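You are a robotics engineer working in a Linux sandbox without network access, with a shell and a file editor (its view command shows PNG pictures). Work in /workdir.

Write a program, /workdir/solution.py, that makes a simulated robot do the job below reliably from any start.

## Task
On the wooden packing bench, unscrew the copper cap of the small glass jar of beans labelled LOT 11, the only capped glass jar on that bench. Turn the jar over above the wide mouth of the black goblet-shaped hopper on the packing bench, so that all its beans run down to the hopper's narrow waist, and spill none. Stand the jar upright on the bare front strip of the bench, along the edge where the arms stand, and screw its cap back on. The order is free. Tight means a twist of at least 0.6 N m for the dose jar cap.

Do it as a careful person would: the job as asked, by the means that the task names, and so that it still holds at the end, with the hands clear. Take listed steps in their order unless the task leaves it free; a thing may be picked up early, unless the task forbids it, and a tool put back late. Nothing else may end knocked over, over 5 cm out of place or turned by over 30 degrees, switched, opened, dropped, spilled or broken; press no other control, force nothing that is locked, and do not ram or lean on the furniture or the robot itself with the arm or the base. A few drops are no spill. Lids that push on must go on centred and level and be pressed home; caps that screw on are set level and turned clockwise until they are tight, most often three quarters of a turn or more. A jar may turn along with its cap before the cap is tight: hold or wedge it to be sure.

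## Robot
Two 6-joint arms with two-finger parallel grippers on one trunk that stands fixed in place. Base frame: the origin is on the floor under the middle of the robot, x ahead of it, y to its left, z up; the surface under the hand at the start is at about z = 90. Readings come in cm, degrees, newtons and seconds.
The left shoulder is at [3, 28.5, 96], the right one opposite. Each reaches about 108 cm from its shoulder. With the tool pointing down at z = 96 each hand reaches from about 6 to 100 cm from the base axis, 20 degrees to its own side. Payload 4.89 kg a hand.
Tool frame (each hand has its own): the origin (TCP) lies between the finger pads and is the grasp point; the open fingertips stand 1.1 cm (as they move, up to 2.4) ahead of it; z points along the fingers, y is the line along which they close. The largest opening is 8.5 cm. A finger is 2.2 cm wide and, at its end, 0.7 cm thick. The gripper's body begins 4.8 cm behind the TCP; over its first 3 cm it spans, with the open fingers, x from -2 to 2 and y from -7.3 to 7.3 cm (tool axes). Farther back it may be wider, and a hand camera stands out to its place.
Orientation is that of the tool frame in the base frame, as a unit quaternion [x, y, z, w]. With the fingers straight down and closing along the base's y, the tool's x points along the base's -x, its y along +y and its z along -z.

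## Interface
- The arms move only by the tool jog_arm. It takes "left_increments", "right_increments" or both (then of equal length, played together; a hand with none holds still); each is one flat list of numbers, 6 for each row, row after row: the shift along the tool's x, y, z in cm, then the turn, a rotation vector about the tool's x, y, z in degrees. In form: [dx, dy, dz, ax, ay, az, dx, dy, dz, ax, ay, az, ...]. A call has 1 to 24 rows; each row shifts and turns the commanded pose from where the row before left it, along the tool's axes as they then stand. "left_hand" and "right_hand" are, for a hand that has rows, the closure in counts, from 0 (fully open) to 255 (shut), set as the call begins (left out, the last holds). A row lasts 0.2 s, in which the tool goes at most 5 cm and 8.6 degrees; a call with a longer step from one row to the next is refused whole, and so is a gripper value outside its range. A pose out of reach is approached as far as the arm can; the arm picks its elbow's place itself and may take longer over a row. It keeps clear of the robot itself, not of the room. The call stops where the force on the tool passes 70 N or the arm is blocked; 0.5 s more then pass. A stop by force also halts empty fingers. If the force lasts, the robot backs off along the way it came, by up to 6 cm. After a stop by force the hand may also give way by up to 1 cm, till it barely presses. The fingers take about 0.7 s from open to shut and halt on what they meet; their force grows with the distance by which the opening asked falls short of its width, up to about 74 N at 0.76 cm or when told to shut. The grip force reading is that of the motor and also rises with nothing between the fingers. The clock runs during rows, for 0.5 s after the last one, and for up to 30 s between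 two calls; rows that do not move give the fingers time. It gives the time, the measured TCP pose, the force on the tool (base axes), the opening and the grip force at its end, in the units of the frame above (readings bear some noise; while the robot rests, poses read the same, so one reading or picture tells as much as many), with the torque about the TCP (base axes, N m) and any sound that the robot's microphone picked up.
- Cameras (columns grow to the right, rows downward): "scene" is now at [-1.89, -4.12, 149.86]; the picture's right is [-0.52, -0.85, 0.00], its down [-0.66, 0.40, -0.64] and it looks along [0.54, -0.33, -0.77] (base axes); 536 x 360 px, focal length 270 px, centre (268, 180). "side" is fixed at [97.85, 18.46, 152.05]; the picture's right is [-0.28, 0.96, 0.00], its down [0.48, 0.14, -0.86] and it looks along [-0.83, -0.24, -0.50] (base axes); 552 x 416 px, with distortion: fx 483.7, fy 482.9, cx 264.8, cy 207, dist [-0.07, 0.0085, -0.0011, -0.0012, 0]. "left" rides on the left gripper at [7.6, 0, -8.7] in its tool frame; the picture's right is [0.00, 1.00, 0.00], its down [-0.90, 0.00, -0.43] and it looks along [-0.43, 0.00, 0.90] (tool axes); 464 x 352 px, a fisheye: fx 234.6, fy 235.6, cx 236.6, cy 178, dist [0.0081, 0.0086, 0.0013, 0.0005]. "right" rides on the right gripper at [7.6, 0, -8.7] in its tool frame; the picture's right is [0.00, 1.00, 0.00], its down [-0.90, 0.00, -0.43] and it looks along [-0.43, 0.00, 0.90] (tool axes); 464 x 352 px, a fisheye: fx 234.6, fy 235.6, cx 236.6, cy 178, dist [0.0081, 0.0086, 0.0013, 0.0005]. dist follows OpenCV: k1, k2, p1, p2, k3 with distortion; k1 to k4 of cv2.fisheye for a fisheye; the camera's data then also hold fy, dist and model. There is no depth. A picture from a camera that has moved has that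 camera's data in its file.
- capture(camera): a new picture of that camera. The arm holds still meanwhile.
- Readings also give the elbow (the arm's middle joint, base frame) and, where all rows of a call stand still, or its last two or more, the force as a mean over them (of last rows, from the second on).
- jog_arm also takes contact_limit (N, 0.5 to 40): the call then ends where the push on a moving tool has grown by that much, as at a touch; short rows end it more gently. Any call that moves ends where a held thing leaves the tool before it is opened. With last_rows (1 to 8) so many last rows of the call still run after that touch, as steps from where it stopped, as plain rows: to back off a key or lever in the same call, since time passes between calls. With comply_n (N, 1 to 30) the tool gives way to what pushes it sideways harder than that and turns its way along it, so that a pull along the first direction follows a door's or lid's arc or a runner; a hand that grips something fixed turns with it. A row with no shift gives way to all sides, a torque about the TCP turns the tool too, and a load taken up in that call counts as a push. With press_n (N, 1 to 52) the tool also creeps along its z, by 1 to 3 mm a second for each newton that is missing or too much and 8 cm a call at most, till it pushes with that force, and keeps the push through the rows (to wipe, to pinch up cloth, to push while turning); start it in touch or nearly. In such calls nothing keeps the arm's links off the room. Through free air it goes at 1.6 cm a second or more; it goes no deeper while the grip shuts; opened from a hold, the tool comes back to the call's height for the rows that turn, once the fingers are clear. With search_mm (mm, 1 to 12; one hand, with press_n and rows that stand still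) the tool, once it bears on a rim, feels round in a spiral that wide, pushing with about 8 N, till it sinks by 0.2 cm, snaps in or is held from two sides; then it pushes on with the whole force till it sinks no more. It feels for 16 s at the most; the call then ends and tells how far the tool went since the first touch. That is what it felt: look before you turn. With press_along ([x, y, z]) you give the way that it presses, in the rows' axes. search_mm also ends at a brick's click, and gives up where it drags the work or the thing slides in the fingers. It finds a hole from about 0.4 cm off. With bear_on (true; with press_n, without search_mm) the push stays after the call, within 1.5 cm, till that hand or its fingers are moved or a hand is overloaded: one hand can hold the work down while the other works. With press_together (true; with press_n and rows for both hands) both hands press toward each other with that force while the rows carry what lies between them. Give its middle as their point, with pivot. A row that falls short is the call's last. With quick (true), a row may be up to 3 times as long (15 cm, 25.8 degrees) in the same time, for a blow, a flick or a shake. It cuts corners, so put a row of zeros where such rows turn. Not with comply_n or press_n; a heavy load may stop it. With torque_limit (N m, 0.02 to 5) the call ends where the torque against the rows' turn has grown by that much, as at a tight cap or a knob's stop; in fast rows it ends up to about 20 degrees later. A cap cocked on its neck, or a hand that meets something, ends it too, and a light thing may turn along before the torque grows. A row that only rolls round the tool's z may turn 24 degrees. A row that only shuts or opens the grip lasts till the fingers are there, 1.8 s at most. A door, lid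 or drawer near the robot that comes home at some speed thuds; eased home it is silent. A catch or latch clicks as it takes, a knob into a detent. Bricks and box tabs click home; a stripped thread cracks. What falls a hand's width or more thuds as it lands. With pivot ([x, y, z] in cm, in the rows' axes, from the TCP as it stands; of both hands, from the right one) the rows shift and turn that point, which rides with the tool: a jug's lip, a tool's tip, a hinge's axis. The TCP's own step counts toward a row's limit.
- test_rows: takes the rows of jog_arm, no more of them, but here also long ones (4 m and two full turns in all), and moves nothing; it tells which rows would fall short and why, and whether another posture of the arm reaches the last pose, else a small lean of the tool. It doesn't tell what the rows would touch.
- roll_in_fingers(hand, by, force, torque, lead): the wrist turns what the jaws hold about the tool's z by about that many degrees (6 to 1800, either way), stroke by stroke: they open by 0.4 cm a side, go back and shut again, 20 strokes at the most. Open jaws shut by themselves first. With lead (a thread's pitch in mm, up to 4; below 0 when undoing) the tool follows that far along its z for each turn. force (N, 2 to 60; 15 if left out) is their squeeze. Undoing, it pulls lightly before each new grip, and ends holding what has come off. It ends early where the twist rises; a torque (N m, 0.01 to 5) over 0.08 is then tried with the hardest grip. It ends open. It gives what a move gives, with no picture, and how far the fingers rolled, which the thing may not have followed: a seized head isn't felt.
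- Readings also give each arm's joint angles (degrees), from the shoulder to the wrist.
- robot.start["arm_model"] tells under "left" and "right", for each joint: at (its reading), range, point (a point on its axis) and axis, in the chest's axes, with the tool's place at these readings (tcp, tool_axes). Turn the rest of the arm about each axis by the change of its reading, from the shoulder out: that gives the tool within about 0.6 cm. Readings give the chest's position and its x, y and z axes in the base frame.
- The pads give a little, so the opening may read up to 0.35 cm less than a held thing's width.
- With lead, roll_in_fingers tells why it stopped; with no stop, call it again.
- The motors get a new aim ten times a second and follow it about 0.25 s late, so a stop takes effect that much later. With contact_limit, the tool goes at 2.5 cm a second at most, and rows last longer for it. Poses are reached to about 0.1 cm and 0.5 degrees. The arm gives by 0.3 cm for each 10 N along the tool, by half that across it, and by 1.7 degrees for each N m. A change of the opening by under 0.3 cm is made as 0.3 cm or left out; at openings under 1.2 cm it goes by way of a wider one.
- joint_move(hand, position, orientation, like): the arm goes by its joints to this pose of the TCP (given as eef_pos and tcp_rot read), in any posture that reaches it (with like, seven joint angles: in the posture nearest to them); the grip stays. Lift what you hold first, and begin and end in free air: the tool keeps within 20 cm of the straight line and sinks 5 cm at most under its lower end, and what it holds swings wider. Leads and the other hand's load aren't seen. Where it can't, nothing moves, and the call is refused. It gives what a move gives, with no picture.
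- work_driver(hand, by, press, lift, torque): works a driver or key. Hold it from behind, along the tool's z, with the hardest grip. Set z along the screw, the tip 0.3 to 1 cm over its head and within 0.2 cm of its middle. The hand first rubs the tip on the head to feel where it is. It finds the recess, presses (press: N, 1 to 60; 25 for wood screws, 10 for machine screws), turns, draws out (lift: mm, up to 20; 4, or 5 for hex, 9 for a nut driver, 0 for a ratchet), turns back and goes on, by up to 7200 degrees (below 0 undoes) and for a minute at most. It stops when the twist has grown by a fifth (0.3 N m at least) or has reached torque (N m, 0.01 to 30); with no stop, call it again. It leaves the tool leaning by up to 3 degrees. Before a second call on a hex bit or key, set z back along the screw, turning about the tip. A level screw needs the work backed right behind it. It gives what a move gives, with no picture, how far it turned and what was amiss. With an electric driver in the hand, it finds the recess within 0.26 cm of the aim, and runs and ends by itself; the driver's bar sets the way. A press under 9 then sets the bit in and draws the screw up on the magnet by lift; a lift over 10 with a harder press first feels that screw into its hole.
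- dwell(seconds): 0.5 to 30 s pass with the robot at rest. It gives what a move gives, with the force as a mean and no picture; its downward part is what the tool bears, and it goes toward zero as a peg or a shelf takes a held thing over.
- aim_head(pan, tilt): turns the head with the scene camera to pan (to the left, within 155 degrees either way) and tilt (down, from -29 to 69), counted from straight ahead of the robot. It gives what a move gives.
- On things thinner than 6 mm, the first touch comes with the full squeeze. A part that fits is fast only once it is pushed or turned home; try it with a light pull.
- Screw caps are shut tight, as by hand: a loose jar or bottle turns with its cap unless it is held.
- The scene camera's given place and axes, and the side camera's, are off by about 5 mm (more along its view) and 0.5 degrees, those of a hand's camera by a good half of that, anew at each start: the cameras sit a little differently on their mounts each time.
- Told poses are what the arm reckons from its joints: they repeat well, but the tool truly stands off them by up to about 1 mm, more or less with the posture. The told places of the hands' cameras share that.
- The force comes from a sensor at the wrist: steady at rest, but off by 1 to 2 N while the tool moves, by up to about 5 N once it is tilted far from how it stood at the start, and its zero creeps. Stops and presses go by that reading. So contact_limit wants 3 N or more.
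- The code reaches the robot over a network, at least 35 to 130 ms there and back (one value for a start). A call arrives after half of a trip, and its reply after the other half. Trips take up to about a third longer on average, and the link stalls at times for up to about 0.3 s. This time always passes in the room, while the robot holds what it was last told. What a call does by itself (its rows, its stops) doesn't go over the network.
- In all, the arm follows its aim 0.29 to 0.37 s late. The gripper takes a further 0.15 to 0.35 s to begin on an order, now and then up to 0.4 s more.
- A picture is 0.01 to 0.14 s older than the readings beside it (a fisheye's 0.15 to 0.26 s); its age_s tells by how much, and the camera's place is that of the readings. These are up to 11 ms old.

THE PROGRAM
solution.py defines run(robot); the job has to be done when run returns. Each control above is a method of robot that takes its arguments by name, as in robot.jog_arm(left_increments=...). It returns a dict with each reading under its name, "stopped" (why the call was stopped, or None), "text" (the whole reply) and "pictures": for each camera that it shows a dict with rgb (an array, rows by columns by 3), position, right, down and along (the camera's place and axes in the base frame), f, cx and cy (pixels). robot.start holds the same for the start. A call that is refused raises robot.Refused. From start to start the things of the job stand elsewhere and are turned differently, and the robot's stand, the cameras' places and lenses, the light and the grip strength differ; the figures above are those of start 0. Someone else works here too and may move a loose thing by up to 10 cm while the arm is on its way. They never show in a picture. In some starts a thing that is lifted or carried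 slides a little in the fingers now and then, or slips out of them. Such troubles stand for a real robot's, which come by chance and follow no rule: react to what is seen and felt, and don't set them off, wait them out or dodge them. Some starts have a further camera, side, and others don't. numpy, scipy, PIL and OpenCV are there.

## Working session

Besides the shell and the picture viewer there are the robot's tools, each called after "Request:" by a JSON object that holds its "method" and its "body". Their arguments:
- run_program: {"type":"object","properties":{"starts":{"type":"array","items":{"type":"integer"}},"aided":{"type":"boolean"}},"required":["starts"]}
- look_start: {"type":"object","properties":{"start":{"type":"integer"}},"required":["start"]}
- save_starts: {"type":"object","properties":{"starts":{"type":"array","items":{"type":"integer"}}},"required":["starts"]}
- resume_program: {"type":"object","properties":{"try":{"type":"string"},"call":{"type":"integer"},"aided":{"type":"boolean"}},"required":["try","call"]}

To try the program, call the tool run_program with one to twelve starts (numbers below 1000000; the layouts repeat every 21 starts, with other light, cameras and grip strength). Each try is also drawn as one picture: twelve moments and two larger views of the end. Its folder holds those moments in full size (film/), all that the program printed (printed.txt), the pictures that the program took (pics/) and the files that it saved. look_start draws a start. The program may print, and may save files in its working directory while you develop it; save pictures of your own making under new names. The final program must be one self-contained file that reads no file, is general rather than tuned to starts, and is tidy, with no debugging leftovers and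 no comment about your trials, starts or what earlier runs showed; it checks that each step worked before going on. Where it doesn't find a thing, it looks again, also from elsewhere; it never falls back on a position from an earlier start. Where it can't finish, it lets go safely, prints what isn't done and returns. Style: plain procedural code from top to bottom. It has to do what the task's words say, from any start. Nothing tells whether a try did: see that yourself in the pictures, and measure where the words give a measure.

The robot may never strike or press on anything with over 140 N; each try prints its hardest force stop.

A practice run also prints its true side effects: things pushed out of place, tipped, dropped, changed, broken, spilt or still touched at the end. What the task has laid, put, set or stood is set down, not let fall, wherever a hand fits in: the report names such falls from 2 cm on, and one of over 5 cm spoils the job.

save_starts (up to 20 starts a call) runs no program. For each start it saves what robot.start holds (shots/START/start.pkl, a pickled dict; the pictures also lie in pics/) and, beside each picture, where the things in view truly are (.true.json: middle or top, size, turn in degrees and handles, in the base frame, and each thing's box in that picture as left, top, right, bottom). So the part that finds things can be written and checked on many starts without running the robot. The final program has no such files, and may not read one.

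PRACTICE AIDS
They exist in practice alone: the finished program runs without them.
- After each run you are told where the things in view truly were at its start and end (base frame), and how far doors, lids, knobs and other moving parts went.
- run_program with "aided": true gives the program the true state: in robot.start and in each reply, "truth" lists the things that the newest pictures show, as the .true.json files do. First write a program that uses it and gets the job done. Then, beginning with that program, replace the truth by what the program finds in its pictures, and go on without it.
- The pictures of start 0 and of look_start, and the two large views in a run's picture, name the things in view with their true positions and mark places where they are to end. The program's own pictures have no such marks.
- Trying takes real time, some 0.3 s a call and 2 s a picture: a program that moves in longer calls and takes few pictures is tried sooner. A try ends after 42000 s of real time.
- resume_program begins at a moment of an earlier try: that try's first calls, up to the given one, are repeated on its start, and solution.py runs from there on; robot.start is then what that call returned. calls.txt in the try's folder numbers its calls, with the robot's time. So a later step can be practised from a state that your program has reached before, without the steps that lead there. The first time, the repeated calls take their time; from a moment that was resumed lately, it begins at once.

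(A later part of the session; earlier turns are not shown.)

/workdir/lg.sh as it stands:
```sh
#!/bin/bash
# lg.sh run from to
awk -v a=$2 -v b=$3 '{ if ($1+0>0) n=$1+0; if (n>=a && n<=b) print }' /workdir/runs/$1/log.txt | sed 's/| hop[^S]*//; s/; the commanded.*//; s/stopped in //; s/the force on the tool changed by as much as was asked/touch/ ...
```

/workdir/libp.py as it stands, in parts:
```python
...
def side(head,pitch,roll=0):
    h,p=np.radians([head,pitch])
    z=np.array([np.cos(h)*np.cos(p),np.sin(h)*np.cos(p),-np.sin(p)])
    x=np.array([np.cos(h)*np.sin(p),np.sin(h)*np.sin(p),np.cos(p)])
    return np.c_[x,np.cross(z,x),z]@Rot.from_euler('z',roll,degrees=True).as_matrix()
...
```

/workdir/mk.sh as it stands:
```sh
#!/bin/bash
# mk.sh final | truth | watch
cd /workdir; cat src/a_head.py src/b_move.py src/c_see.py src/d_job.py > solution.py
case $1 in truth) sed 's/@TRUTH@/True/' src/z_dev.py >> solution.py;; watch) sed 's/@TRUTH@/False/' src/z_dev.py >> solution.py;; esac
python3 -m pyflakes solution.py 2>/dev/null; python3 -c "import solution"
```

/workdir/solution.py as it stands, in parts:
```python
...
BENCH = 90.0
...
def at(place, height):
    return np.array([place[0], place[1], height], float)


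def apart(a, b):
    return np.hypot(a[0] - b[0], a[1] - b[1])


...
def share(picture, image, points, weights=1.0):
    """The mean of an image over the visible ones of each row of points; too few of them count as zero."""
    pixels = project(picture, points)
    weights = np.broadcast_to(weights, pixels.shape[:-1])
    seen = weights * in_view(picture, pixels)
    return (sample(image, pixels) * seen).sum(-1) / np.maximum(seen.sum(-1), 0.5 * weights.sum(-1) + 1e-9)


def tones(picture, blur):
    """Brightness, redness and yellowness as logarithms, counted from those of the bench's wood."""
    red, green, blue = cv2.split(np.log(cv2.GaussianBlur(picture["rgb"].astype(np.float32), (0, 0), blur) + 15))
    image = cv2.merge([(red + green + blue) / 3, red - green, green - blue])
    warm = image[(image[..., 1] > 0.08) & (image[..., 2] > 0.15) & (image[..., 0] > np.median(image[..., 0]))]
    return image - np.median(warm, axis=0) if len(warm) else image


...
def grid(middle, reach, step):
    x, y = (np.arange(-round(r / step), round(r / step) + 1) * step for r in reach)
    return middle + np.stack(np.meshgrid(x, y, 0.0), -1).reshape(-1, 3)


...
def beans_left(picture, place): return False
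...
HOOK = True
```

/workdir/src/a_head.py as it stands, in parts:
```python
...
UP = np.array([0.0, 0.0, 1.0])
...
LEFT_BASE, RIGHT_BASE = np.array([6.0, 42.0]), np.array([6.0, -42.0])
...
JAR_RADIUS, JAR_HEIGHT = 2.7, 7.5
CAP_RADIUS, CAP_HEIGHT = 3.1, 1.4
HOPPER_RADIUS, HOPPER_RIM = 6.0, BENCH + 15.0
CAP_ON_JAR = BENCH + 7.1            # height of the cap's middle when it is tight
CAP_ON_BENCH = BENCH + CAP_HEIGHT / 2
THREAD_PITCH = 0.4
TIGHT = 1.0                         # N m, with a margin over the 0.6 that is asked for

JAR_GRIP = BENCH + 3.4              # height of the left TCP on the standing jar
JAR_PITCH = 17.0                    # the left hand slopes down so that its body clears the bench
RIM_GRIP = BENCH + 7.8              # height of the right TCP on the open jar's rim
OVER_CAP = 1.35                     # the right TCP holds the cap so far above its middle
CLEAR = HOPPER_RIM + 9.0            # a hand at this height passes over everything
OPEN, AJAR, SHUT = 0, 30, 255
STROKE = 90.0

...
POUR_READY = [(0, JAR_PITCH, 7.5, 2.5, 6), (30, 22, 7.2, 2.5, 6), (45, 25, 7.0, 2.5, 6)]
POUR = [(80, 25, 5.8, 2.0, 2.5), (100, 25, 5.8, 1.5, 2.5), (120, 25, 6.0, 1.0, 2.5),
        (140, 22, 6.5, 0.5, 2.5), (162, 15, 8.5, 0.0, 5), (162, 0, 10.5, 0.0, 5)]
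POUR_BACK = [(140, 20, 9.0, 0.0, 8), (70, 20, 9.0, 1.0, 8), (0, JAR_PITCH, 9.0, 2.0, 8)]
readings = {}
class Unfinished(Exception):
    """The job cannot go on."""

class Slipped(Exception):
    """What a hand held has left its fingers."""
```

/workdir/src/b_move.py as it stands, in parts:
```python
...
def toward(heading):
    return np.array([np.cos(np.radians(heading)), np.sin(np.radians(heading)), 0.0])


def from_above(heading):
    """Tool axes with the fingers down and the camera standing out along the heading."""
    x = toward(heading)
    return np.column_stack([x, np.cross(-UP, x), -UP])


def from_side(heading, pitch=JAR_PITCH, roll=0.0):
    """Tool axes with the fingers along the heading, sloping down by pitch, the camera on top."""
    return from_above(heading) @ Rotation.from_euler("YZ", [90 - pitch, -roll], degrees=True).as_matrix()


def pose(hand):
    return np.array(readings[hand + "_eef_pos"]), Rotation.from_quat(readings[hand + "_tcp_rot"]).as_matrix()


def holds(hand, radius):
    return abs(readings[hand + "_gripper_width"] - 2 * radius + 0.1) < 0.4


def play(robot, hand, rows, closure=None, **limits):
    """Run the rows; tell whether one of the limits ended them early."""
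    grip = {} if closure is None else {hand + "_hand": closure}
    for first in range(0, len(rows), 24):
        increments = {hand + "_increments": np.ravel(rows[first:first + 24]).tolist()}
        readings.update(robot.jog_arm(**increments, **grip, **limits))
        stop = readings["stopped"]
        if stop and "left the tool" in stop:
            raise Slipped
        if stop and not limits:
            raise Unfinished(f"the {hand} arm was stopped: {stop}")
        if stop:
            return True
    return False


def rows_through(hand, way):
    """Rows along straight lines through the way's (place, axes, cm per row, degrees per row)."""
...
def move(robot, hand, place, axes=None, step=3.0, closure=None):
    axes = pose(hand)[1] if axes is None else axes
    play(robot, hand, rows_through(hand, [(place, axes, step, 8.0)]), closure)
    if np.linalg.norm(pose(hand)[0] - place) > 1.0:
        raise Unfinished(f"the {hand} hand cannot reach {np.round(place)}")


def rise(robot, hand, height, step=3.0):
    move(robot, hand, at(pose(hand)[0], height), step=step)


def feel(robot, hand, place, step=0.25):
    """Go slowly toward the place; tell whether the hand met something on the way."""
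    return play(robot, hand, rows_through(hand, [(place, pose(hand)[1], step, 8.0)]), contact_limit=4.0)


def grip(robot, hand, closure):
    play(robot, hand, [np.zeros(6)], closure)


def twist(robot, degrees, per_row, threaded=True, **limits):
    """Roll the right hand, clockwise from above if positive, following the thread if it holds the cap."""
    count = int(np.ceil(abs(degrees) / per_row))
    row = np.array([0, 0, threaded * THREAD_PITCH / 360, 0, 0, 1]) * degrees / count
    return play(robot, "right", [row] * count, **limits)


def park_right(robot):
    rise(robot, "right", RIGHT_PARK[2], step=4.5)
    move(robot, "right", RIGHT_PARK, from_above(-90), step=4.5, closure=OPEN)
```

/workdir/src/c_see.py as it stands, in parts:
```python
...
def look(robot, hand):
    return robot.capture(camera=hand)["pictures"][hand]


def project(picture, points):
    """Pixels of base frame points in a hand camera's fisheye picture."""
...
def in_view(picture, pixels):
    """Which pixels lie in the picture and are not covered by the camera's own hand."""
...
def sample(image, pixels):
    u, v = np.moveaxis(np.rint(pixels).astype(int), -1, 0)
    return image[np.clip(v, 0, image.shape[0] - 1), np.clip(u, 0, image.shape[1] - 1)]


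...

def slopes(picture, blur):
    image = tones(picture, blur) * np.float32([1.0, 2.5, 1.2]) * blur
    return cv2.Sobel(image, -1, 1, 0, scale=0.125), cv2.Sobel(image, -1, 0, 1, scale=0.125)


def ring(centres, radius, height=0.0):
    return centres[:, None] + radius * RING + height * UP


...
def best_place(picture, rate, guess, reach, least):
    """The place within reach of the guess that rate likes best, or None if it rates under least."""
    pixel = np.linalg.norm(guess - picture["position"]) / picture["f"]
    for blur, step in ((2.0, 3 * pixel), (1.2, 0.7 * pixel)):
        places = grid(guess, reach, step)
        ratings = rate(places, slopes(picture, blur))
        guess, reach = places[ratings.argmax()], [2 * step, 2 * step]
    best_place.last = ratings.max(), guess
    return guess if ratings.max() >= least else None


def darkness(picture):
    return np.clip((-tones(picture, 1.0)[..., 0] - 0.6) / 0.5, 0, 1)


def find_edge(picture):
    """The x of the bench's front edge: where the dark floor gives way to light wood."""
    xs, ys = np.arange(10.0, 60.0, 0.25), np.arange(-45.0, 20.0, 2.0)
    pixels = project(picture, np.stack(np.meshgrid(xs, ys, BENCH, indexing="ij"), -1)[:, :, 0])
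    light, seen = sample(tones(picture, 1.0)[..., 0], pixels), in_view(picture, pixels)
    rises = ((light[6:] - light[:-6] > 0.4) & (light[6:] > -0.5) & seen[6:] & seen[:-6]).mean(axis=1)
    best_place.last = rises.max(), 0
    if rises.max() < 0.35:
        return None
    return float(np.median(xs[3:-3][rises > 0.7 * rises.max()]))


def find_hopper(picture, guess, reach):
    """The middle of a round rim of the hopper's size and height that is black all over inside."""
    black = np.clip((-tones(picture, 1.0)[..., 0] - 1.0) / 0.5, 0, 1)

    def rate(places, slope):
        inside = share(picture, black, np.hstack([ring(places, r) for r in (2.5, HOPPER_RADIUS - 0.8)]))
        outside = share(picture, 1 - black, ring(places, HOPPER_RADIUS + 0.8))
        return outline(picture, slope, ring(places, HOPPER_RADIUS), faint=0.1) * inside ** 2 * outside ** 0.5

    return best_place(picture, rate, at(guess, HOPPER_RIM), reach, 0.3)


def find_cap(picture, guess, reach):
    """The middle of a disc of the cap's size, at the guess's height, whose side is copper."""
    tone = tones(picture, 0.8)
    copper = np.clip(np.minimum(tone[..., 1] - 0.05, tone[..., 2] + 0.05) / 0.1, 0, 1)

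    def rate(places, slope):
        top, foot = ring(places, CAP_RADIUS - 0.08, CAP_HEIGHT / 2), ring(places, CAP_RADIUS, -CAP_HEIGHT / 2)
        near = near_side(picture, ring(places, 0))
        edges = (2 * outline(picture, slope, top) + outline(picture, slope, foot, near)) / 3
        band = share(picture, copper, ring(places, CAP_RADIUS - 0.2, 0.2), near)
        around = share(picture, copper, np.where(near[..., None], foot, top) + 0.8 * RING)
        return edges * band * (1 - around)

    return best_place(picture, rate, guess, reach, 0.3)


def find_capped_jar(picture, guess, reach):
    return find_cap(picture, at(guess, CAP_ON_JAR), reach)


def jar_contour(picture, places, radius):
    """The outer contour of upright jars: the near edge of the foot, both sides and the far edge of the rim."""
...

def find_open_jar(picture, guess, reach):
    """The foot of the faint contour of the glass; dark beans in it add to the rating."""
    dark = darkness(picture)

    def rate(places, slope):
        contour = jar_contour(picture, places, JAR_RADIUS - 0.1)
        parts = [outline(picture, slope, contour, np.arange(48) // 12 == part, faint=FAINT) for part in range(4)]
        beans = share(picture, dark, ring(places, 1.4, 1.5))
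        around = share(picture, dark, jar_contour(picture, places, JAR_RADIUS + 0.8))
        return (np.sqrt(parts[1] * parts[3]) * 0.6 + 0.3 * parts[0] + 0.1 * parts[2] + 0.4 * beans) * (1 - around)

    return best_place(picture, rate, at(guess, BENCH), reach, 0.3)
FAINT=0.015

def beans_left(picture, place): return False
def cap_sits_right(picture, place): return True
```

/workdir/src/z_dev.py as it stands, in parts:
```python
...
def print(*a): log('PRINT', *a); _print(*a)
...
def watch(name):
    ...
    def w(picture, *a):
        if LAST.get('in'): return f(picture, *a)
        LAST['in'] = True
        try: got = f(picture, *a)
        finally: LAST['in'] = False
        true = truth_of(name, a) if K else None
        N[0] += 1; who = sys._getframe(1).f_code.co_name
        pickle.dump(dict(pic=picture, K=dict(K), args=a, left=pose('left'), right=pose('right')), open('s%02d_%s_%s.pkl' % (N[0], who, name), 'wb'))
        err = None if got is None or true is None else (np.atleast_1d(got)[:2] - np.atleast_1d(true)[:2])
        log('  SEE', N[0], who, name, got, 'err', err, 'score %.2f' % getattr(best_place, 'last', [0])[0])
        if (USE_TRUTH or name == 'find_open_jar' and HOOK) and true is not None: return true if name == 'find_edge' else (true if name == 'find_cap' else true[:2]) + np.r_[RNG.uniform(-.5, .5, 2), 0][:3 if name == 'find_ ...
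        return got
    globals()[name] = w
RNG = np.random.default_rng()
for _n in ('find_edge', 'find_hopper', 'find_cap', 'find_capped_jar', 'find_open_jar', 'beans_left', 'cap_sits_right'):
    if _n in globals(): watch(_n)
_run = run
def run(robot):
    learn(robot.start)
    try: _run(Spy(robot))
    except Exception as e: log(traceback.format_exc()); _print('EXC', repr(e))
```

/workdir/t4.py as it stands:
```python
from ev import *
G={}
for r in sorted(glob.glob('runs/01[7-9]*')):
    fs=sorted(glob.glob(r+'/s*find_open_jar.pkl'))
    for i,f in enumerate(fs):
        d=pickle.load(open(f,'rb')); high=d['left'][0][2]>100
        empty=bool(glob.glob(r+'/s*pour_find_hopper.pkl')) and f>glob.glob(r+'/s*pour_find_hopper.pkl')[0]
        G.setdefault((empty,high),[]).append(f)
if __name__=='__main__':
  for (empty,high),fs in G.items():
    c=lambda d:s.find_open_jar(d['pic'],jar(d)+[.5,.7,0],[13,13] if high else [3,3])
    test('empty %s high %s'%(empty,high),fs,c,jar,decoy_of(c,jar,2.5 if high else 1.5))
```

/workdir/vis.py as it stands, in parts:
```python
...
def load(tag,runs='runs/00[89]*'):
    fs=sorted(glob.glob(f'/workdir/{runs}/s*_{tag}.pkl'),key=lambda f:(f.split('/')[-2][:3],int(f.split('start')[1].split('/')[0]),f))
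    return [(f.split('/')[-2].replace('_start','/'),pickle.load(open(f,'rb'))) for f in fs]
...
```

View /workdir/v/a.png

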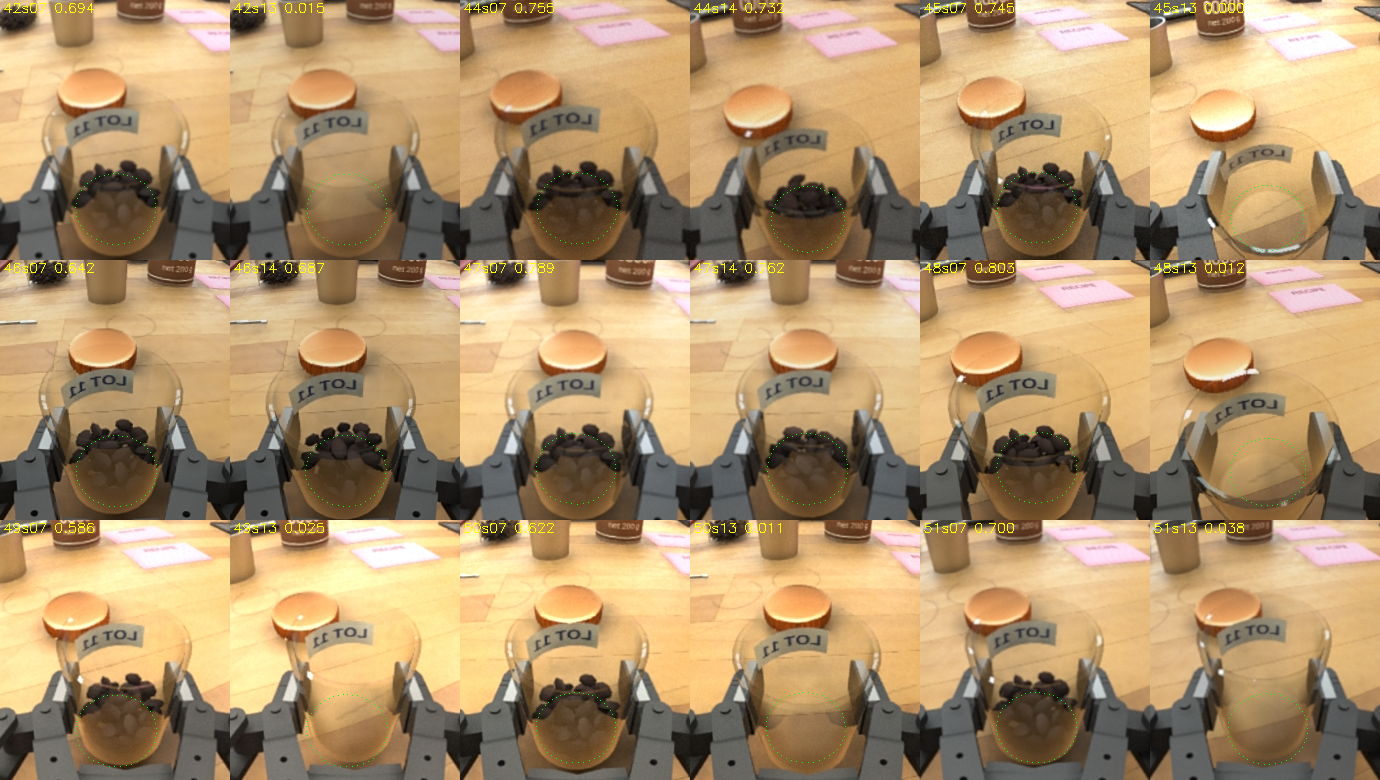

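```bash
cd /workdir && cat > t7.py <<'EOF'
from ev import *
from solution import *
for R_ in (1.7,2.0):
  for lo,w in ((0.6,.5),(0.8,.3)):
    o=[]
    for f in sorted(glob.glob('runs/01[3-7]*/s*beans_left.pkl')):
        d=pickle.load(open(f,'rb')); p=d['pic']; spot=d['args'][0]
        dark=np.clip((-tones(p, 1.0)[..., 0] - lo) / w, 0, 1)
        floor=grid(at(spot,BENCH+0.8),[2.2,2.2],0.1); floor=floor[apart(floor.T,spot)<R_]
        o.append(share(p,dark,floor[None])[0])
    print(R_,lo,np.round(np.sort(o),3).tolist())
EOF
python3 t7.py; ./lg.sh 017_start42 84 140 c | cut -c1-200
```

```text
1.7 0.6 [0.0, 0.0, 0.0, 0.0, 0.0, 0.0, 0.004, 0.004, 0.005, 0.007, 0.008, 0.008, 0.01, 0.014, 0.022, 0.033, 0.035, 0.624, 0.632, 0.649, 0.656, 0.662, 0.664, 0.688, 0.689, 0.694, 0.709, 0.725, 0.744, 0.761, 0.765, 0.774, 0.801, 0.804, 0.807, 0.815, 0.819, 0.83, 0.842, 0.856]
1.7 0.8 [0.0, 0.0, 0.0, 0.0, 0.0, 0.0, 0.0, 0.0, 0.0, 0.0, 0.0, 0.0, 0.0, 0.0, 0.0, 0.0, 0.001, 0.379, 0.41, 0.441, 0.442, 0.447, 0.46, 0.485, 0.486, 0.494, 0.522, 0.543, 0.576, 0.608, 0.611, 0.624, 0.668, 0.674, 0.678, 0.692, 0.7, 0.717, 0.737, 0.76]
2.0 0.6 [0.0, 0.0, 0.002, 0.002, 0.002, 0.005, 0.008, 0.012, 0.016, 0.017, 0.017, 0.018, 0.019, 0.023, 0.033, 0.043, 0.06, 0.611, 0.631, 0.639, 0.647, 0.66, 0.661, 0.682, 0.695, 0.702, 0.707, 0.71, 0.749, 0.762, 0.766, 0.768, 0.771, 0.8, 0.807, 0.808, 0.809, 0.825, 0.834, 0.852]
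2.0 0.8 [0.0, 0.0, 0.0, 0.0, 0.0, 0.0, 0.0, 0.0, 0.0, 0.0, 0.0, 0.0, 0.0, 0.001, 0.004, 0.004, 0.005, 0.391, 0.4, 0.421, 0.443, 0.459, 0.472, 0.476, 0.5, 0.51, 0.522, 0.522, 0.585, 0.605, 0.612, 0.617, 0.622, 0.666, 0.68, 0.68, 0.682, 0.708, 0.727, 0.753]
84 t156.6 move<rise<take_jar<bring_jar l [ 40.29  13.93 110.03] F [-2.7, 0.9, 0.7] Tz -0.04  | cap [51.8, 14.0, 90.7] y68.0 t0 w8.52 
85 t158.1 move<take_jar<bring_jar l [ 28.72  16.56 109.97] F [-1.8, 0.9, 1.1] Tz -0.06  | cap [51.8, 14.0, 90.7] y68.0 t0 w8.52 
  SEE 14 take_jar find_open_jar None err None score 0.39
87 t159.5 move<take_jar<bring_jar l [ 33.13  15.6  110.31] F [-2.6, 1.1, 0.7] Tz -0.06  | cap [51.8, 14.0, 90.7] y68.0 t0 w8.52 
88 t161.2 move<take_jar<bring_jar l [33.13 15.56 95.68] F [-2.7, 0.8, 1.1] Tz 0.0  | cap [51.8, 14.0, 90.7] y68.0 t0 w8.52 
  SEE 15 take_jar find_open_jar None err None score 0.39
90 t162.2 move<take_jar<bring_jar l [33.24 15.02 95.5 ] F [-2.9, 1.1, 0.7] Tz -0.04  | cap [51.8, 14.0, 90.7] y68.0 t0 w8.52 
91 t163.9 move<take_jar<bring_jar l [39.75 13.87 93.34] F [-2.5, 1.0, 1.2] Tz -0.03  | cap [51.8, 14.0, 90.7] y68.0 t0 w8.52 
92 t166.2 grip<take_jar<bring_jar l [39.73 13.88 93.35] F [-2.7, 0.8, 1.4] Tz -0.03  | cap [51.8, 14.0, 90.7] y68.0 t0 w8.52 
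93 t167.3 move<rise<bring_jar l [39.72 13.9  94.92] F [-2.4, 1.0, -0.1] Tz -0.04  | cap [51.8, 14.0, 90.7] y68.0 t0 w8.52 
94 t168.2 move<stand_jar<bring_jar l [40.27 13.89 94.93] F [-2.7, 0.5, 0.1] Tz 0.01  | cap [51.8, 14.0, 90.7] y68.0 t0 w8.52 
95 t170.7 feel<stand_jar<bring_jar l [40.29 13.88 93.4 ] F [-2.1, 0.4, 1.9] Tz 0.04  | cap [51.8, 14.0, 90.7] y68.0 t0 w8.52 STOP row 9 (left hand): touch
96 t174.4 move<clamp_jar r [ 40.14  13.97 114.08] F [0.5, 0.3, -0.5] Tz 0.03  | cap [51.8, 14.0, 90.7] y68.0 t0 w8.52 
97 t175.9 grip<clamp_jar l [40.27 13.9  93.4 ] F [-2.5, 0.8, 1.0] Tz 0.02  | cap [51.8, 14.0, 90.7] y68.0 t0 w8.52 
98 t176.8 move<clamp_jar l [40.27 13.9  93.4 ] F [-2.4, 0.8, 1.1] Tz 0.02  | cap [51.8, 14.0, 90.7] y68.0 t0 w8.52 
99 t178.7 move<centre<clamp_jar r [ 40.27  13.98 100.75] F [-0.5, 0.5, -0.3] Tz 0.01  | cap [51.8, 14.0, 90.7] y68.0 t0 w8.52 
100 t180.6 feel<centre<clamp_jar r [40.27 13.94 97.83] F [0.1, 0.6, -0.1] Tz 0.02  | cap [51.8, 14.0, 90.7] y68.0 t0 w8.52 
101 t183.0 grip<centre<clamp_jar r [40.27 13.93 97.85] F [0.1, 0.3, -0.5] Tz 0.02  | cap [51.8, 14.0, 90.7] y68.0 t0 w5.33 
102 t184.5 grip<centre<clamp_jar r [40.27 13.93 97.85] F [0.3, 0.0, -0.5] Tz 0.02  | cap [51.8, 14.0, 90.7] y68.0 t0 w8.52 
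103 t186.0 twist<centre<clamp_jar r [40.25 13.89 97.8 ] F [0.1, 0.4, -0.3] Tz 0.0  | cap [51.8, 14.0, 90.7] y68.0 t0 w8.52 
104 t188.3 grip<centre<clamp_jar r [40.24 13.91 97.82] F [0.0, 0.4, -0.4] Tz 0.0  | cap [51.8, 14.0, 90.7] y68.0 t0 w5.33 
105 t189.6 grip<clamp_jar r [40.24 13.9  97.82] F [-0.1, 0.4, -0.6] Tz 0.01  | cap [51.8, 14.0, 90.7] y68.0 t0 w7.51 
106 t191.9 grip<clamp_jar l [40.26 13.91 93.41] F [-2.8, 0.8, 1.2] Tz 0.04  | cap [51.8, 14.0, 90.7] y68.0 t0 w7.51 
107 t193.2 move<rise r [ 40.26  13.9  106.08] F [-0.1, 0.5, -0.8] Tz 0.01  | cap [51.8, 14.0, 90.7] y68.0 t0 w7.51 
108 t195.5 move<pick_cap r [ 51.76  13.99 105.95] F [0.0, 0.4, -0.8] Tz 0.0  | cap [51.8, 14.0, 90.7] y68.0 t0 w8.52 
  SEE 16 pick_cap find_cap [51.9  13.69 90.7 ] err [ 0.1  -0.31] score 0.72
110 t197.3 move<centre<pick_cap r [51.85 13.73 95.05] F [0.2, 0.0, -0.7] Tz 0.02  | cap [51.8, 14.0, 90.7] y68.0 t0 rel [ 0.07 -0.26  4.35] w8.52 
111 t199.4 feel<centre<pick_cap r [51.96 13.67 92.07] F [0.1, 0.4, -0.4] Tz 0.01  | cap [51.8, 14.0, 90.7] y68.0 t0 rel [ 0.02 -0.36  1.37] w8.52 
112 t201.8 grip<centre<pick_cap r [51.96 13.69 91.99] F [0.4, 0.6, -0.2] Tz 0.02  | cap [51.9, 13.7, 90.7] y68.0 t0 rel [-0.05 -0.04  1.29] w6.24 
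113 t203.1 grip<centre<pick_cap r [51.96 13.69 91.99] F [0.3, 0.7, -0.3] Tz 0.03  | cap [51.9, 13.7, 90.7] y68.0 t0 rel [-0.05 -0.04  1.29] w8.52 
114 t204.6 twist<centre<pick_cap r [51.96 13.69 92.01] F [-0.1, 0.2, -0.8] Tz 0.01  | cap [51.9, 13.7, 90.7] y68.0 t0 rel [-0.04  0.06  1.31] w8.52 
115 t206.9 grip<centre<pick_cap r [51.94 13.69 92.08] F [-0.3, -0.1, -0.1] Tz 0.0  | cap [51.9, 13.7, 90.7] y68.0 t0 rel [-0.03  0.04  1.38] w6.19 
116 t208.6 move<rise<seat_cap r [ 51.91  13.67 100.58] F [0.0, 0.3, -0.7] Tz 0.0  | cap [51.9, 13.7, 99.2] y68.0 t1 rel [-0.04 -0.    1.38] w6.19 
117 t211.7 move<seat_cap r [ 40.24  13.91 100.64] F [0.0, 0.2, -0.6] Tz -0.02  | cap [40.2, 14.0, 99.3] y163.0 t1 rel [ 0.01 -0.09  1.34] w6.19 
118 t214.6 feel<seat_cap r [40.25 13.88 98.75] F [-0.1, -0.7, -0.2] Tz 0.03  | cap [40.3, 13.9, 97.4] y163.0 t0 rel [0.04 0.02 1.35] w6.19 STOP row 12 (right hand): touch
119 t215.9 grip<seat_cap r [40.25 13.9  98.77] F [-0.3, 0.6, -0.6] Tz 0.0  | cap [40.2, 13.9, 97.4] y163.0 t0 rel [-0.05 -0.02  1.37] w7.51 
120 t216.8 move<seat_cap r [40.31 14.   98.77] F [-0.1, 0.5, -0.8] Tz 0.0  | cap [40.2, 13.9, 97.4] y163.0 t0 rel [-0.16  0.03  1.37] w7.51 
121 t219.1 grip<seat_cap r [40.3  13.96 98.86] F [0.1, 0.1, -0.4] Tz -0.01  | cap [40.2, 13.9, 97.4] y163.0 t0 rel [-0.12 -0.    1.46] w6.19 
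122 t220.3 feel<seat_cap r [40.29 13.97 98.86] F [0.2, 0.1, -0.1] Tz -0.02  | cap [40.2, 13.9, 97.4] y163.0 t0 rel [-0.12  0.01  1.46] w6.19 STOP row 3 (right hand): touch
123 t224.0 twist<screw_tight r [40.26 13.91 98.75] F [-1.2, -3.5, 2.2] Tz 0.06  | cap [40.2, 14.0, 97.3] y73.0 t0 rel [-0.11  0.01  1.45] w6.19 
124 t226.2 grip<screw_tight r [40.26 13.88 98.75] F [-0.3, 0.4, -0.4] Tz 0.0  | cap [40.2, 13.9, 97.3] y73.0 t0 rel [-0.05  0.04  1.45] w7.51 
125 t229.3 move<screw_tight r [40.3  14.02 98.72] F [0.2, 0.0, -0.5] Tz 0.0  | cap [40.2, 13.9, 97.3] y73.0 t0 rel [-0.16  0.06  1.42] w7.51 
126 t231.4 grip<screw_tight r [40.3  13.98 98.73] F [0.1, -0.3, -0.6] Tz 0.0  | cap [40.2, 14.0, 97.3] y73.0 t0 rel [-0.08 -0.07  1.43] w6.24 
127 t235.3 twist<screw_tight r [40.26 13.9  98.64] F [-1.7, -3.3, 2.1] Tz 0.06  | cap [40.2, 14.0, 97.2] y-17.0 t0 rel [-0.11  0.    1.44] w6.24 
128 t237.4 grip<screw_tight r [40.26 13.86 98.63] F [-0.4, 0.6, -1.0] Tz -0.01  | cap [40.2, 13.9, 97.2] y-17.0 t0 rel [-0.07  0.04  1.43] w7.51 
129 t240.5 move<screw_tight r [40.29 13.97 98.54] F [-0.1, 0.2, -0.8] Tz -0.01  | cap [40.2, 13.9, 97.2] y-17.0 t0 rel [-0.11  0.03  1.34] w7.51 
130 t242.7 grip<screw_tight r [40.27 13.97 98.58] F [0.7, -0.1, -0.8] Tz -0.01  | cap [40.2, 14.0, 97.2] y-17.0 t0 rel [-0.04 -0.04  1.38] w6.19 
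131 t245.9 twist<screw_tight r [40.29 13.93 98.52] F [1.0, 0.7, -0.5] Tz -0.47  | cap [40.2, 14.0, 97.1] y-87.0 t0 rel [-0.11  0.01  1.42] w6.19 STOP row 14 (right hand): the torque grew by the amount
132 t247.0 twist<screw_tight r [40.24 13.92 98.51] F [-0.5, -0.8, -0.8] Tz 0.46  | cap [40.2, 14.0, 97.1] y-89.0 t0 rel [-0.07 -0.03  1.41] w6.19 
133 t248.1 twist<screw_tight r [40.23 13.9  98.5 ] F [-0.2, -0.6, -0.6] Tz 0.64  | cap [40.2, 14.0, 97.1] y-92.0 t0 rel [-0.08 -0.04  1.4 ] w6.19 
134 t249.2 twist<screw_tight r [40.23 13.91 98.5 ] F [-0.7, -2.0, -0.7] Tz 0.79  | cap [40.2, 14.0, 97.1] y-96.0 t0 rel [-0.08 -0.03  1.4 ] w6.19 
135 t250.3 twist<screw_tight r [40.21 13.89 98.5 ] F [-0.9, -1.6, -0.8] Tz 0.94  | cap [40.2, 14.0, 97.1] y-100.0 t0 rel [-0.09 -0.05  1.4 ] w6.19 
136 t251.4 twist<screw_tight r [40.21 13.89 98.5 ] F [-2.3, -3.7, -0.8] Tz 1.12  | cap [40.2, 14.0, 97.1] y-104.0 t0 rel [-0.09 -0.05  1.4 ] w6.19 
turned 266.5827606305105
137 t253.1 grip r [40.21 13.9  98.49] F [-0.1, 0.0, -0.8] Tz 0.0  | cap [40.2, 14.0, 97.1] y-102.0 t0 rel [-0.08 -0.04  1.39] w7.51 
138 t255.1 move<rise<park_right r [ 40.33  13.92 122.02] F [-0.2, 0.3, -0.7] Tz 0.0  | cap [40.2, 14.0, 97.1] y-102.0 t0 w7.51 
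139 t258.8 move<park_right r [ 36.05 -51.99 121.94] F [-0.1, 0.6, -1.4] Tz -0.01  | cap [40.2, 14.0, 97.1] y-102.0 t0 w8.52 
140 t260.3 grip l [40.21 14.02 93.41] F [-2.9, 0.8, 0.5] Tz 0.01  | cap [40.2, 14.0, 97.1] y-102.0 t0 w8.52 
```

```bash
cd /workdir && cp -r src src_ctx2 && python3 - <<'EOF'
import re
c=open('src/c_see.py').read()
# one darkness helper for all finders
c=c.replace('''def darkness(picture):
    return np.clip((-tones(picture, 1.0)[..., 0] - 0.6) / 0.5, 0, 1)


''','')
c=c.replace('''def slopes(picture, blur):''','''def darkness(picture, level):
    """From 0 to 1 for the pixels that are darker than the wood by more than the level."""
    return np.clip((-tones(picture, 1.0)[..., 0] - level) / 0.5, 0, 1)


def slopes(picture, blur):''')
c=c.replace("    best_place.last = ratings.max(), guess\n","")
c=c.replace("    best_place.last = rises.max(), 0\n","")
c=c.replace("black = np.clip((-tones(picture, 1.0)[..., 0] - 1.0) / 0.5, 0, 1)","black = darkness(picture, 1.0)")
c=c.replace("return best_place(picture, rate, at(guess, HOPPER_RIM), reach, 0.3)","return best_place(picture, rate, at(guess, HOPPER_RIM), reach, 0.24)")
c=c.replace("    return best_place(picture, rate, guess, reach, 0.3)","    return best_place(picture, rate, guess, reach, 0.42)")
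i=c.index('def find_open_jar')
c=c[:i]+'''def find_open_jar(picture, guess, reach):
    """The foot of a contour that is a shade darker than the wood beside it; beans in it add to the rating."""
    light, dark = tones(picture, 0.8)[..., 0], darkness(picture, 0.6)

    def rate(places, slope):
        wall, beside = (project(picture, jar_contour(picture, places, JAR_RADIUS + out)) for out in (-0.2, 0.35))
        on_wood = in_view(picture, beside) & (sample(light, beside) > -0.5)
        shade = on_wood * np.clip((sample(light, beside) - sample(light, wall)) / 0.2, -1, 1)
        foot, one_side, rim, other_side = np.maximum(shade.reshape(-1, 4, 12).mean(-1), 0).T
        contour = 0.6 * np.sqrt(one_side * other_side) + 0.25 * foot + 0.15 * rim
        from_aside = apart(places.T, picture["position"]) > 2 * JAR_RADIUS
        return contour * from_aside * (1 + 0.3 * share(picture, dark, ring(places, 1.4, 1.5)))

    return best_place(picture, rate, at(guess, BENCH), reach, 0.55)


def beans_left(picture, jar):
    """Whether anything dark lies on the floor of the standing jar."""
    floor = grid(at(jar, BENCH + 0.8), [2, 2], 0.1)
    return share(picture, darkness(picture, 0.8), floor[apart(floor.T, jar) < 2.0]) > 0.008
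'''
open('src/c_see.py','w').write(c)

a=open('src/a_head.py').read()
a=a.replace('''    """What a hand held has left its fingers."""''','''    """What a hand held has left its fingers."""''')
a=a.replace('''class Slipped(Exception):''','''class Slipped(Unfinished):''')
a=a.replace('''TIGHT = 1.0                         # N m, with a margin over the 0.6 that is asked for
''','''TIGHT = 1.0                         # N m, with a margin over the 0.6 that is asked for
LEAST_TURN = 150.0                  # a cap that jams sooner than this is cocked
''')
a=a.replace('''CLEAR = HOPPER_RIM + 9.0            # a hand at this height passes over everything
''','''CLEAR = HOPPER_RIM + 9.0            # a hand at this height passes over everything
CAP_REST = np.array([11.5, 0.0])    # where the cap is laid, from the jar's spot
''')
open('src/a_head.py','w').write(a)

b=open('src/b_move.py').read()
b=b.replace("            raise Slipped\n",'            raise Slipped(f"the {hand} hand lost what it held")\n')
b=b.replace('''def rise(robot, hand, height, step=3.0):
    move(robot, hand, at(pose(hand)[0], height), step=step)
''','''def rise(robot, hand, height, step=3.0):
    """Go straight up till the hand is at least at the height."""
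    if pose(hand)[0][2] < height - 0.3:
        move(robot, hand, at(pose(hand)[0], height), step=step)
''')
open('src/b_move.py','w').write(b)
EOF
cat > src/d_job.py <<'EOF'


# ---------------------------------------------------------------- finding the things

def side_heading(place):
    """The heading from which the left arm reaches a place with its wrist clear of its shoulder."""
    dx, dy = place[:2] - LEFT_BASE
    return np.degrees(np.arctan2(dy, dx)) + np.interp(np.hypot(dx, dy), [35, 50], [42, 20])


def top_heading(place):
    """A heading of the right hand's camera that leaves the wrist half a stroke to either side."""
    dx, dy = place[:2] - RIGHT_BASE
    return np.degrees(np.arctan2(dy, dx)) - 66.0


def work_heading(spot):
    """The middle of the right hand's strokes on the jar, with its camera away from the left hand."""
    return min(side_heading(spot), top_heading(spot))


def locate_hopper(robot, places):
    """Look down with the right hand for the bench's front edge and the hopper, then park it."""
    for lookout in ([46, -20, 128], [54, -30, 132], [38, -34, 132], [54, -12, 132]):
        move(robot, "right", np.array(lookout, float), from_above(180), step=4.5, closure=OPEN)
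        picture = look(robot, "right")
        edge = places.get("edge") or find_edge(picture)
        hopper = None if edge is None else find_hopper(picture, [edge + 18, -10], [16, 45])
        if hopper is not None:
            places.update(edge=edge, hopper=hopper)
            park_right(robot)
            return
    raise Unfinished("the hopper was not found")


def locate_jar(robot, places):
    """Look down with the left hand for the copper cap."""
    for ahead, y, height in ((17, 10, 126), (25, 0, 124), (22, 24, 126), (12, -15, 130)):
        move(robot, "left", np.array([places["edge"] + ahead, y, height]), from_above(180), step=4.5, closure=OPEN)
        jar = find_capped_jar(look(robot, "left"), [places["edge"] + 16, y], [13, 25])
        if jar is not None:
            places["jar"] = jar
            return
    raise Unfinished("the jar was not found")


def locate_cap(robot, places, guess):
    """Look down with the right hand for the cap near the guess; tell whether it is on the jar."""
    for shift in ([0, 0, 3], [4, 0, 12], [0, -8, 15], [0, 8, 15]):
        lookout = at(guess, HOPPER_RIM) + shift
        rise(robot, "right", lookout[2])
        move(robot, "right", lookout, from_above(top_heading(lookout) + 20), closure=OPEN)
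        picture = look(robot, "right")
        places["cap"] = find_cap(picture, at(guess, CAP_ON_BENCH), [15, 15])
        if places["cap"] is not None:
            return False
        if find_cap(picture, at(places["spot"], CAP_ON_JAR + THREAD_PITCH), [2, 2]) is not None:
            return True
    raise Unfinished("the cap was not found")


def choose_spot(places):
    """A spot for the jar on the front strip, with room to turn a hand beside the hopper and the laid cap."""
    x, y = places["edge"] + 10.0, max(8.0, places["hopper"][1] + 19.5)
    cap = places.get("cap")
    if cap is not None and cap[0] < x + 10.2 and abs(cap[1] - y) < 12:
        y = cap[1] + 12
    return np.array([x, y])


# ---------------------------------------------------------------- handling the jar

def turn_left_wrist_over(robot, jar):
    """Change to the posture in which the left hand can lie low over the bench and roll far."""
    heading = side_heading(jar)
    readings.update(robot.joint_move(
        hand="left", position=(at(jar, CLEAR + 6) - 10 * toward(heading)).tolist(),
        orientation=Rotation.from_matrix(from_side(heading, 35)).as_quat().tolist(),
        like=[20, 0, 0, 130, 20, -90, 0]))
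    if readings["stopped"]:
        raise Unfinished(f"the left arm was stopped: {readings['stopped']}")


def free_heading(jar, hopper):
    """The side heading, turned as far as it takes for the hand to pass the hopper."""
    headings = side_heading(jar) - np.arange(0, 50, 5)
    room = [min(apart(hopper, at(jar, 0) - back * toward(h)) for back in range(5, 30, 2)) for h in headings]
    return headings[np.minimum(room, HOPPER_RADIUS + 8.5).argmax()]


def take_jar(robot, jar, hopper, find):
    """Grip the standing jar from the side, looking for it from above and again from close by."""
    for back, aside, height in ((10, 0, 5), (12, 0, 7), (6, 6, 13), (4, -6, 13), (10, 0, 9)):
        heading = side_heading(jar)
        lookout = at(jar, HOPPER_RIM + height) - back * toward(heading) + aside * toward(heading + 90)
        grip(robot, "left", OPEN)
        rise(robot, "left", lookout[2])
        move(robot, "left", lookout, from_side(heading, 35))
        seen = find(look(robot, "left"), jar, [13, 13])
        if seen is None:
            continue
        jar = seen
        axes = from_side(free_heading(jar, hopper))
        move(robot, "left", at(jar, HOPPER_RIM + 3) - 8 * axes[:, 2], axes)
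        if feel(robot, "left", at(jar, JAR_GRIP) - 8 * axes[:, 2], step=0.7):
            continue
        seen = find(look(robot, "left"), jar, [3, 3])
        if seen is None or apart(seen, jar) > 2.5:
            continue
        jar = seen
        move(robot, "left", at(jar, JAR_GRIP) - 7 * axes[:, 2], axes)
        move(robot, "left", at(jar, JAR_GRIP), axes, step=1.5)
        grip(robot, "left", SHUT)
        if holds("left", JAR_RADIUS):
            return
    raise Unfinished("the jar could not be found and gripped")


def stand_jar(robot, spot):
    """Carry the jar to the spot and lower it till it stands."""
    rise(robot, "left", JAR_GRIP + 2, step=1.0)
    move(robot, "left", at(spot, pose("left")[0][2]), from_side(side_heading(spot)), step=2.5)
    if pose("left")[0][2] > JAR_GRIP + 3.5:
        move(robot, "left", at(spot, JAR_GRIP + 3.5))
    landed = feel(robot, "left", at(spot, JAR_GRIP - 1))
    if not holds("left", JAR_RADIUS):
        raise Slipped("the left hand lost the jar")
    if not landed:
        raise Unfinished("the jar did not meet the bench")


def centre(robot, place, height, heading, radius):
    """Shut the right hand twice, crosswise, on a round thing, which slides it under the hand's axis.

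    Tell whether it was there. The hand stays shut, its camera half a stroke right of the heading.
    """
    move(robot, "right", at(place, height + 3), from_above(heading + STROKE / 2), closure=OPEN)
    if feel(robot, "right", at(place, height), step=0.5):
        return False
    grip(robot, "right", SHUT)
    if not holds("right", radius):
        return False
    grip(robot, "right", OPEN)
    twist(robot, STROKE, 23, threaded=False)
    grip(robot, "right", SHUT)
    return holds("right", radius)


def clamp_jar(robot, places, capped):
    """Stand the jar on a free spot, centre it under the right hand and clamp it there with the left."""
    spot = places["spot"] = choose_spot(places)
    height, radius = (CAP_ON_JAR + OVER_CAP, CAP_RADIUS) if capped else (RIM_GRIP, JAR_RADIUS)
    for _ in range(4):
        if not holds("left", JAR_RADIUS):
            take_jar(robot, places["jar"], places["hopper"], find_capped_jar if capped else find_open_jar)
        try:
            stand_jar(robot, spot)
        except Slipped:
            places["jar"] = pose("left")[0]
            continue
        places["jar"] = spot
        move(robot, "right", at(spot, CLEAR), from_above(work_heading(spot)), step=4.5, closure=OPEN)
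        grip(robot, "left", AJAR)
        move(robot, "left", at(spot, JAR_GRIP))
        centred = centre(robot, spot, height, work_heading(spot), radius)
        grip(robot, "right", AJAR if centred else OPEN)
        if centred:
            grip(robot, "left", SHUT)
            if holds("left", JAR_RADIUS):
                return
        park_right(robot)
    raise Unfinished("the jar could not be clamped on the bench")


def pour_rows(hopper, stages):
    """Rows for the left hand that keep the jar's mouth over the hopper while it rolls to the left."""
    heading = side_heading(hopper)
    jar_axis = from_side(heading).T @ UP
    way = []
    for roll, pitch, height, short, turn in stages:
        axes = from_side(heading, pitch, roll)
        mouth = at(hopper, 0) - short * toward(heading + 90)
        place = mouth - (BENCH + JAR_HEIGHT - JAR_GRIP) * axes @ jar_axis
        way.append((at(place, HOPPER_RIM + height), axes, 2.5, turn))
    return rows_through("left", way)


def pour(robot, hopper, sure):
    """Turn the jar over above the hopper and back; if not sure of the hopper, only when it is seen there."""
    rise(robot, "left", HOPPER_RIM + POUR_READY[0][2], step=2.0)
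    play(robot, "left", pour_rows(hopper, POUR_READY))
    seen = find_hopper(look(robot, "left"), hopper, [4, 4])
    if not holds("left", JAR_RADIUS):
        raise Slipped("the left hand lost the jar")
    if seen is not None and apart(seen, hopper) < 2.5:
        hopper = (hopper + seen) / 2
    elif not sure:
        play(robot, "left", pour_rows(hopper, POUR_BACK[-1:]))
        return
    play(robot, "left", pour_rows(hopper, POUR_READY[-1:] + POUR))
    readings.update(robot.dwell(seconds=1.0))
    play(robot, "left", pour_rows(hopper, POUR_BACK))


# ---------------------------------------------------------------- handling the cap

def unscrew(robot):
    """Turn the cap back stroke by stroke till it lifts off freely."""
    for stroke in range(8):
        grip(robot, "right", SHUT)
        twist(robot, -STROKE, 11 if stroke else 7)
        if not holds("right", CAP_RADIUS):
            raise Slipped("the right hand lost the cap")
        place = pose("right")[0]
        if stroke >= 3:
            if not feel(robot, "right", place + 1.8 * UP, step=0.3):
                return
            move(robot, "right", place)
        grip(robot, "right", AJAR)
        twist(robot, STROKE, 23, threaded=False)
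    raise Unfinished("the cap does not come off")


def lower_cap(robot, place, height):
    """Lower the cap till it bears on something near the height, and ease the grip."""
    landed = feel(robot, "right", at(place, height + OVER_CAP - 1.2), step=0.2)
    if not holds("right", CAP_RADIUS):
        raise Slipped("the right hand lost the cap")
    if not landed:
        raise Unfinished("the cap met nothing to rest on")
    grip(robot, "right", AJAR)


def lay_cap(robot, rest):
    move(robot, "right", at(rest, pose("right")[0][2]), from_above(top_heading(rest) + 20), step=2.5)
    move(robot, "right", at(rest, CAP_ON_BENCH + OVER_CAP + 1.5))
    lower_cap(robot, rest, CAP_ON_BENCH)


def seat_cap(robot, spot):
    """Set the cap on the jar's neck, let it settle level, grip it anew and press it on lightly."""
    loose = CAP_ON_JAR + THREAD_PITCH
    rise(robot, "right", loose + OVER_CAP + 2.2, step=2.0)
    move(robot, "right", at(spot, pose("right")[0][2]), from_above(work_heading(spot) + STROKE / 2), step=2.5)
    lower_cap(robot, spot, loose)
    move(robot, "right", at(spot, loose + OVER_CAP))
    grip(robot, "right", SHUT)
    if not holds("right", CAP_RADIUS):
        raise Slipped("the right hand lost the cap")
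    feel(robot, "right", at(spot, loose + OVER_CAP - 0.5), step=0.2)


def rolled_from(axes):
    return Rotation.from_matrix(axes.T @ pose("right")[1]).as_rotvec(degrees=True)[2]


def screw_tight(robot):
    """Turn the cap stroke by stroke; tell whether it ran down its thread and then held the twist."""
    for stroke in range(7):
        start = pose("right")[1]
        if twist(robot, STROKE, 6, torque_limit=0.3):
            if stroke * STROKE + rolled_from(start) < LEAST_TURN:
                return False
            for _ in range(int((STROKE - rolled_from(start)) / 4) + 2):
                twist(robot, 4, 2)
                if readings["right_torque"][2] >= TIGHT:
                    return True
        grip(robot, "right", AJAR)
        move(robot, "right", pose("right")[0], start)
        grip(robot, "right", SHUT)
    return False


# ---------------------------------------------------------------- the job

def open_jar(robot, places):
    """Unscrew the cap and lay it on the bench."""
    for _ in range(3):
        clamp_jar(robot, places, capped=True)
        try:
            unscrew(robot)
            lay_cap(robot, places["spot"] + CAP_REST)
        except Slipped:
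            grip(robot, "right", OPEN)
        if not locate_cap(robot, places, pose("right")[0]):
            return
    raise Unfinished("the cap stays on the jar")


def empty_jar(robot, places):
    """Pour till the jar, clamped on the strip again, shows no beans; tell whether it came to that."""
    for attempt in range(5):
        park_right(robot)
        locate_hopper(robot, places)
        try:
            pour(robot, places["hopper"], sure=attempt > 1)
        except Slipped:
            places["jar"] = pose("left")[0]
            grip(robot, "left", OPEN)
        clamp_jar(robot, places, capped=False)
        rise(robot, "right", HOPPER_RIM + 3)
        if not beans_left(look(robot, "left"), places["spot"]):
            return True
    return False


def close_jar(robot, places):
    """Fetch the cap, set it on the jar and screw it tight; one that sits badly comes off and goes on anew."""
    guess = places["cap"]
    for _ in range(5):
        on_jar = locate_cap(robot, places, guess)
        if on_jar or apart(choose_spot(places), places["spot"]) > 1.5:
            clamp_jar(robot, places, capped=on_jar)
        cap, tight = places["cap"], False
        try:
            if on_jar:
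                unscrew(robot)
            else:
                rise(robot, "right", HOPPER_RIM + 3)
                move(robot, "right", at(cap, HOPPER_RIM + 3))
                if not centre(robot, cap, CAP_ON_BENCH + OVER_CAP, top_heading(cap), CAP_RADIUS):
                    raise Slipped("the right hand missed the cap")
            seat_cap(robot, places["spot"])
            tight = screw_tight(robot)
        except Slipped:
            pass
        grip(robot, "right", OPEN)
        if tight:
            return
        guess = pose("right")[0]
    raise Unfinished("the cap does not go on tight")


def let_go(robot, places):
    """Set down what the hands still hold, open them and draw them clear."""
    if holds("right", CAP_RADIUS):
        feel(robot, "right", at(pose("right")[0], CAP_ON_BENCH + OVER_CAP))
    grip(robot, "right", OPEN)
    park_right(robot)
    if holds("left", JAR_RADIUS) and pose("left")[0][2] > JAR_GRIP + 0.5:
        stand_jar(robot, places["spot"])
    grip(robot, "left", OPEN)
    move(robot, "left", pose("left")[0] - 7 * pose("left")[1][:, 2])
    rise(robot, "left", CLEAR)


def run(robot):
    readings.update(robot.start)
    places = {}
    to_do = ["unscrew the cap", "empty the jar", "stand the jar on the strip", "screw the cap on"]
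    try:
        locate_hopper(robot, places)
        locate_jar(robot, places)
        turn_left_wrist_over(robot, places["jar"])
        open_jar(robot, places)
        to_do.remove("unscrew the cap")
        if empty_jar(robot, places):
            to_do.remove("empty the jar")
        to_do.remove("stand the jar on the strip")
        close_jar(robot, places)
        to_do.remove("screw the cap on")
    except (Unfinished, robot.Refused) as trouble:
        print(f"Stopped early: {trouble}.")
    try:
        let_go(robot, places)
        if not to_do and find_capped_jar(look(robot, "left"), places["spot"], [2, 2]) is None:
            to_do.append("confirm that the capped jar stands on its spot")
    except (Unfinished, robot.Refused) as trouble:
        to_do.append(f"clear the hands ({trouble})")
    print(f"Not done: {', '.join(to_do)}." if to_do else "Done.")
EOF
python3 - <<'EOF'
z=open('/workdir/src/z_dev.py').read()
z=z.replace("or name == 'find_open_jar' and HOOK) and","and False) and")
z=z.replace("RNG = np.random.default_rng()\n","""RNG = np.random.default_rng()
_bp = best_place
def best_place(picture, rate, guess, reach, least):
    top = [0]
    def rate2(places, slope):
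        r = rate(places, slope); top[:] = r.max(), places[r.argmax()]; return r
    out = _bp(picture, rate2, guess, reach, least); best_place.last = tuple(top); return out
""")
z=z.replace("'beans_left', 'cap_sits_right'","'beans_left'")
open('/workdir/src/z_dev.py','w').write(z)
EOF
./mk.sh watch; grep -n "^# ------" -B3 solution.py | head -50; python3 t4.py
```

```text
48-    """What a hand held has left its fingers."""
49-
50-
51:# ---------------------------------------------------------------- moving
--
146-    move(robot, "right", RIGHT_PARK, from_above(-90), step=4.5, closure=OPEN)
147-
148-
149:# ---------------------------------------------------------------- seeing
--
320-    return share(picture, darkness(picture, 0.8), floor[apart(floor.T, jar) < 2.0]) > 0.008
321-
322-
323:# ---------------------------------------------------------------- finding the things
--
388-    return np.array([x, y])
389-
390-
391:# ---------------------------------------------------------------- handling the jar
--
522-    play(robot, "left", pour_rows(hopper, POUR_BACK))
523-
524-
525:# ---------------------------------------------------------------- handling the cap
--
591-    return False
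592-
593-
594:# ---------------------------------------------------------------- the jobTraceback (most recent call last):
  File "/workdir/t4.py", line 12, in <module>
    test('empty %s high %s'%(empty,high),fs,c,jar,decoy_of(c,jar,2.5 if high else 1.5))
    ~~~~^^^^^^^^^^^^^^^^^^^^^^^^^^^^^^^^^^^^^^^^^^^^^^^^^^^^^^^^^^^^^^^^^^^^^^^^^^^^^^^
  File "/workdir/ev.py", line 11, in test
    d=pickle.load(open(f,'rb')); call(d); sc,g=s.best_place.last; e=(g-true(d))[:2]; E.append(e);S.append(sc)
                                 ~~~~^^^
  File "/workdir/t4.py", line 11, in <lambda>
    c=lambda d:s.find_open_jar(d['pic'],jar(d)+[.5,.7,0],[13,13] if high else [3,3])
               ~~~~~~~~~~~~~~~^^^^^^^^^^^^^^^^^^^^^^^^^^^^^^^^^^^^^^^^^^^^^^^^^^^^^^
  File "/workdir/solution.py", line 748, in w
    pickle.dump(dict(pic=picture, K=dict(K), args=a, left=pose('left'), right=pose('right')), open('s%02d_%s_%s.pkl' % (N[0], who, name), 'wb'))
                                                          ~~~~^^^^^^^^
  File "/workdir/solution.py", line 77, in pose
    return np.array(readings[hand + "_eef_pos"]), Rotation.from_quat(readings[hand + "_tcp_rot"]).as_matrix()
                    ~~~~~~~~^^^^^^^^^^^^^^^^^^^
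KeyError: 'left_eef_pos'
```

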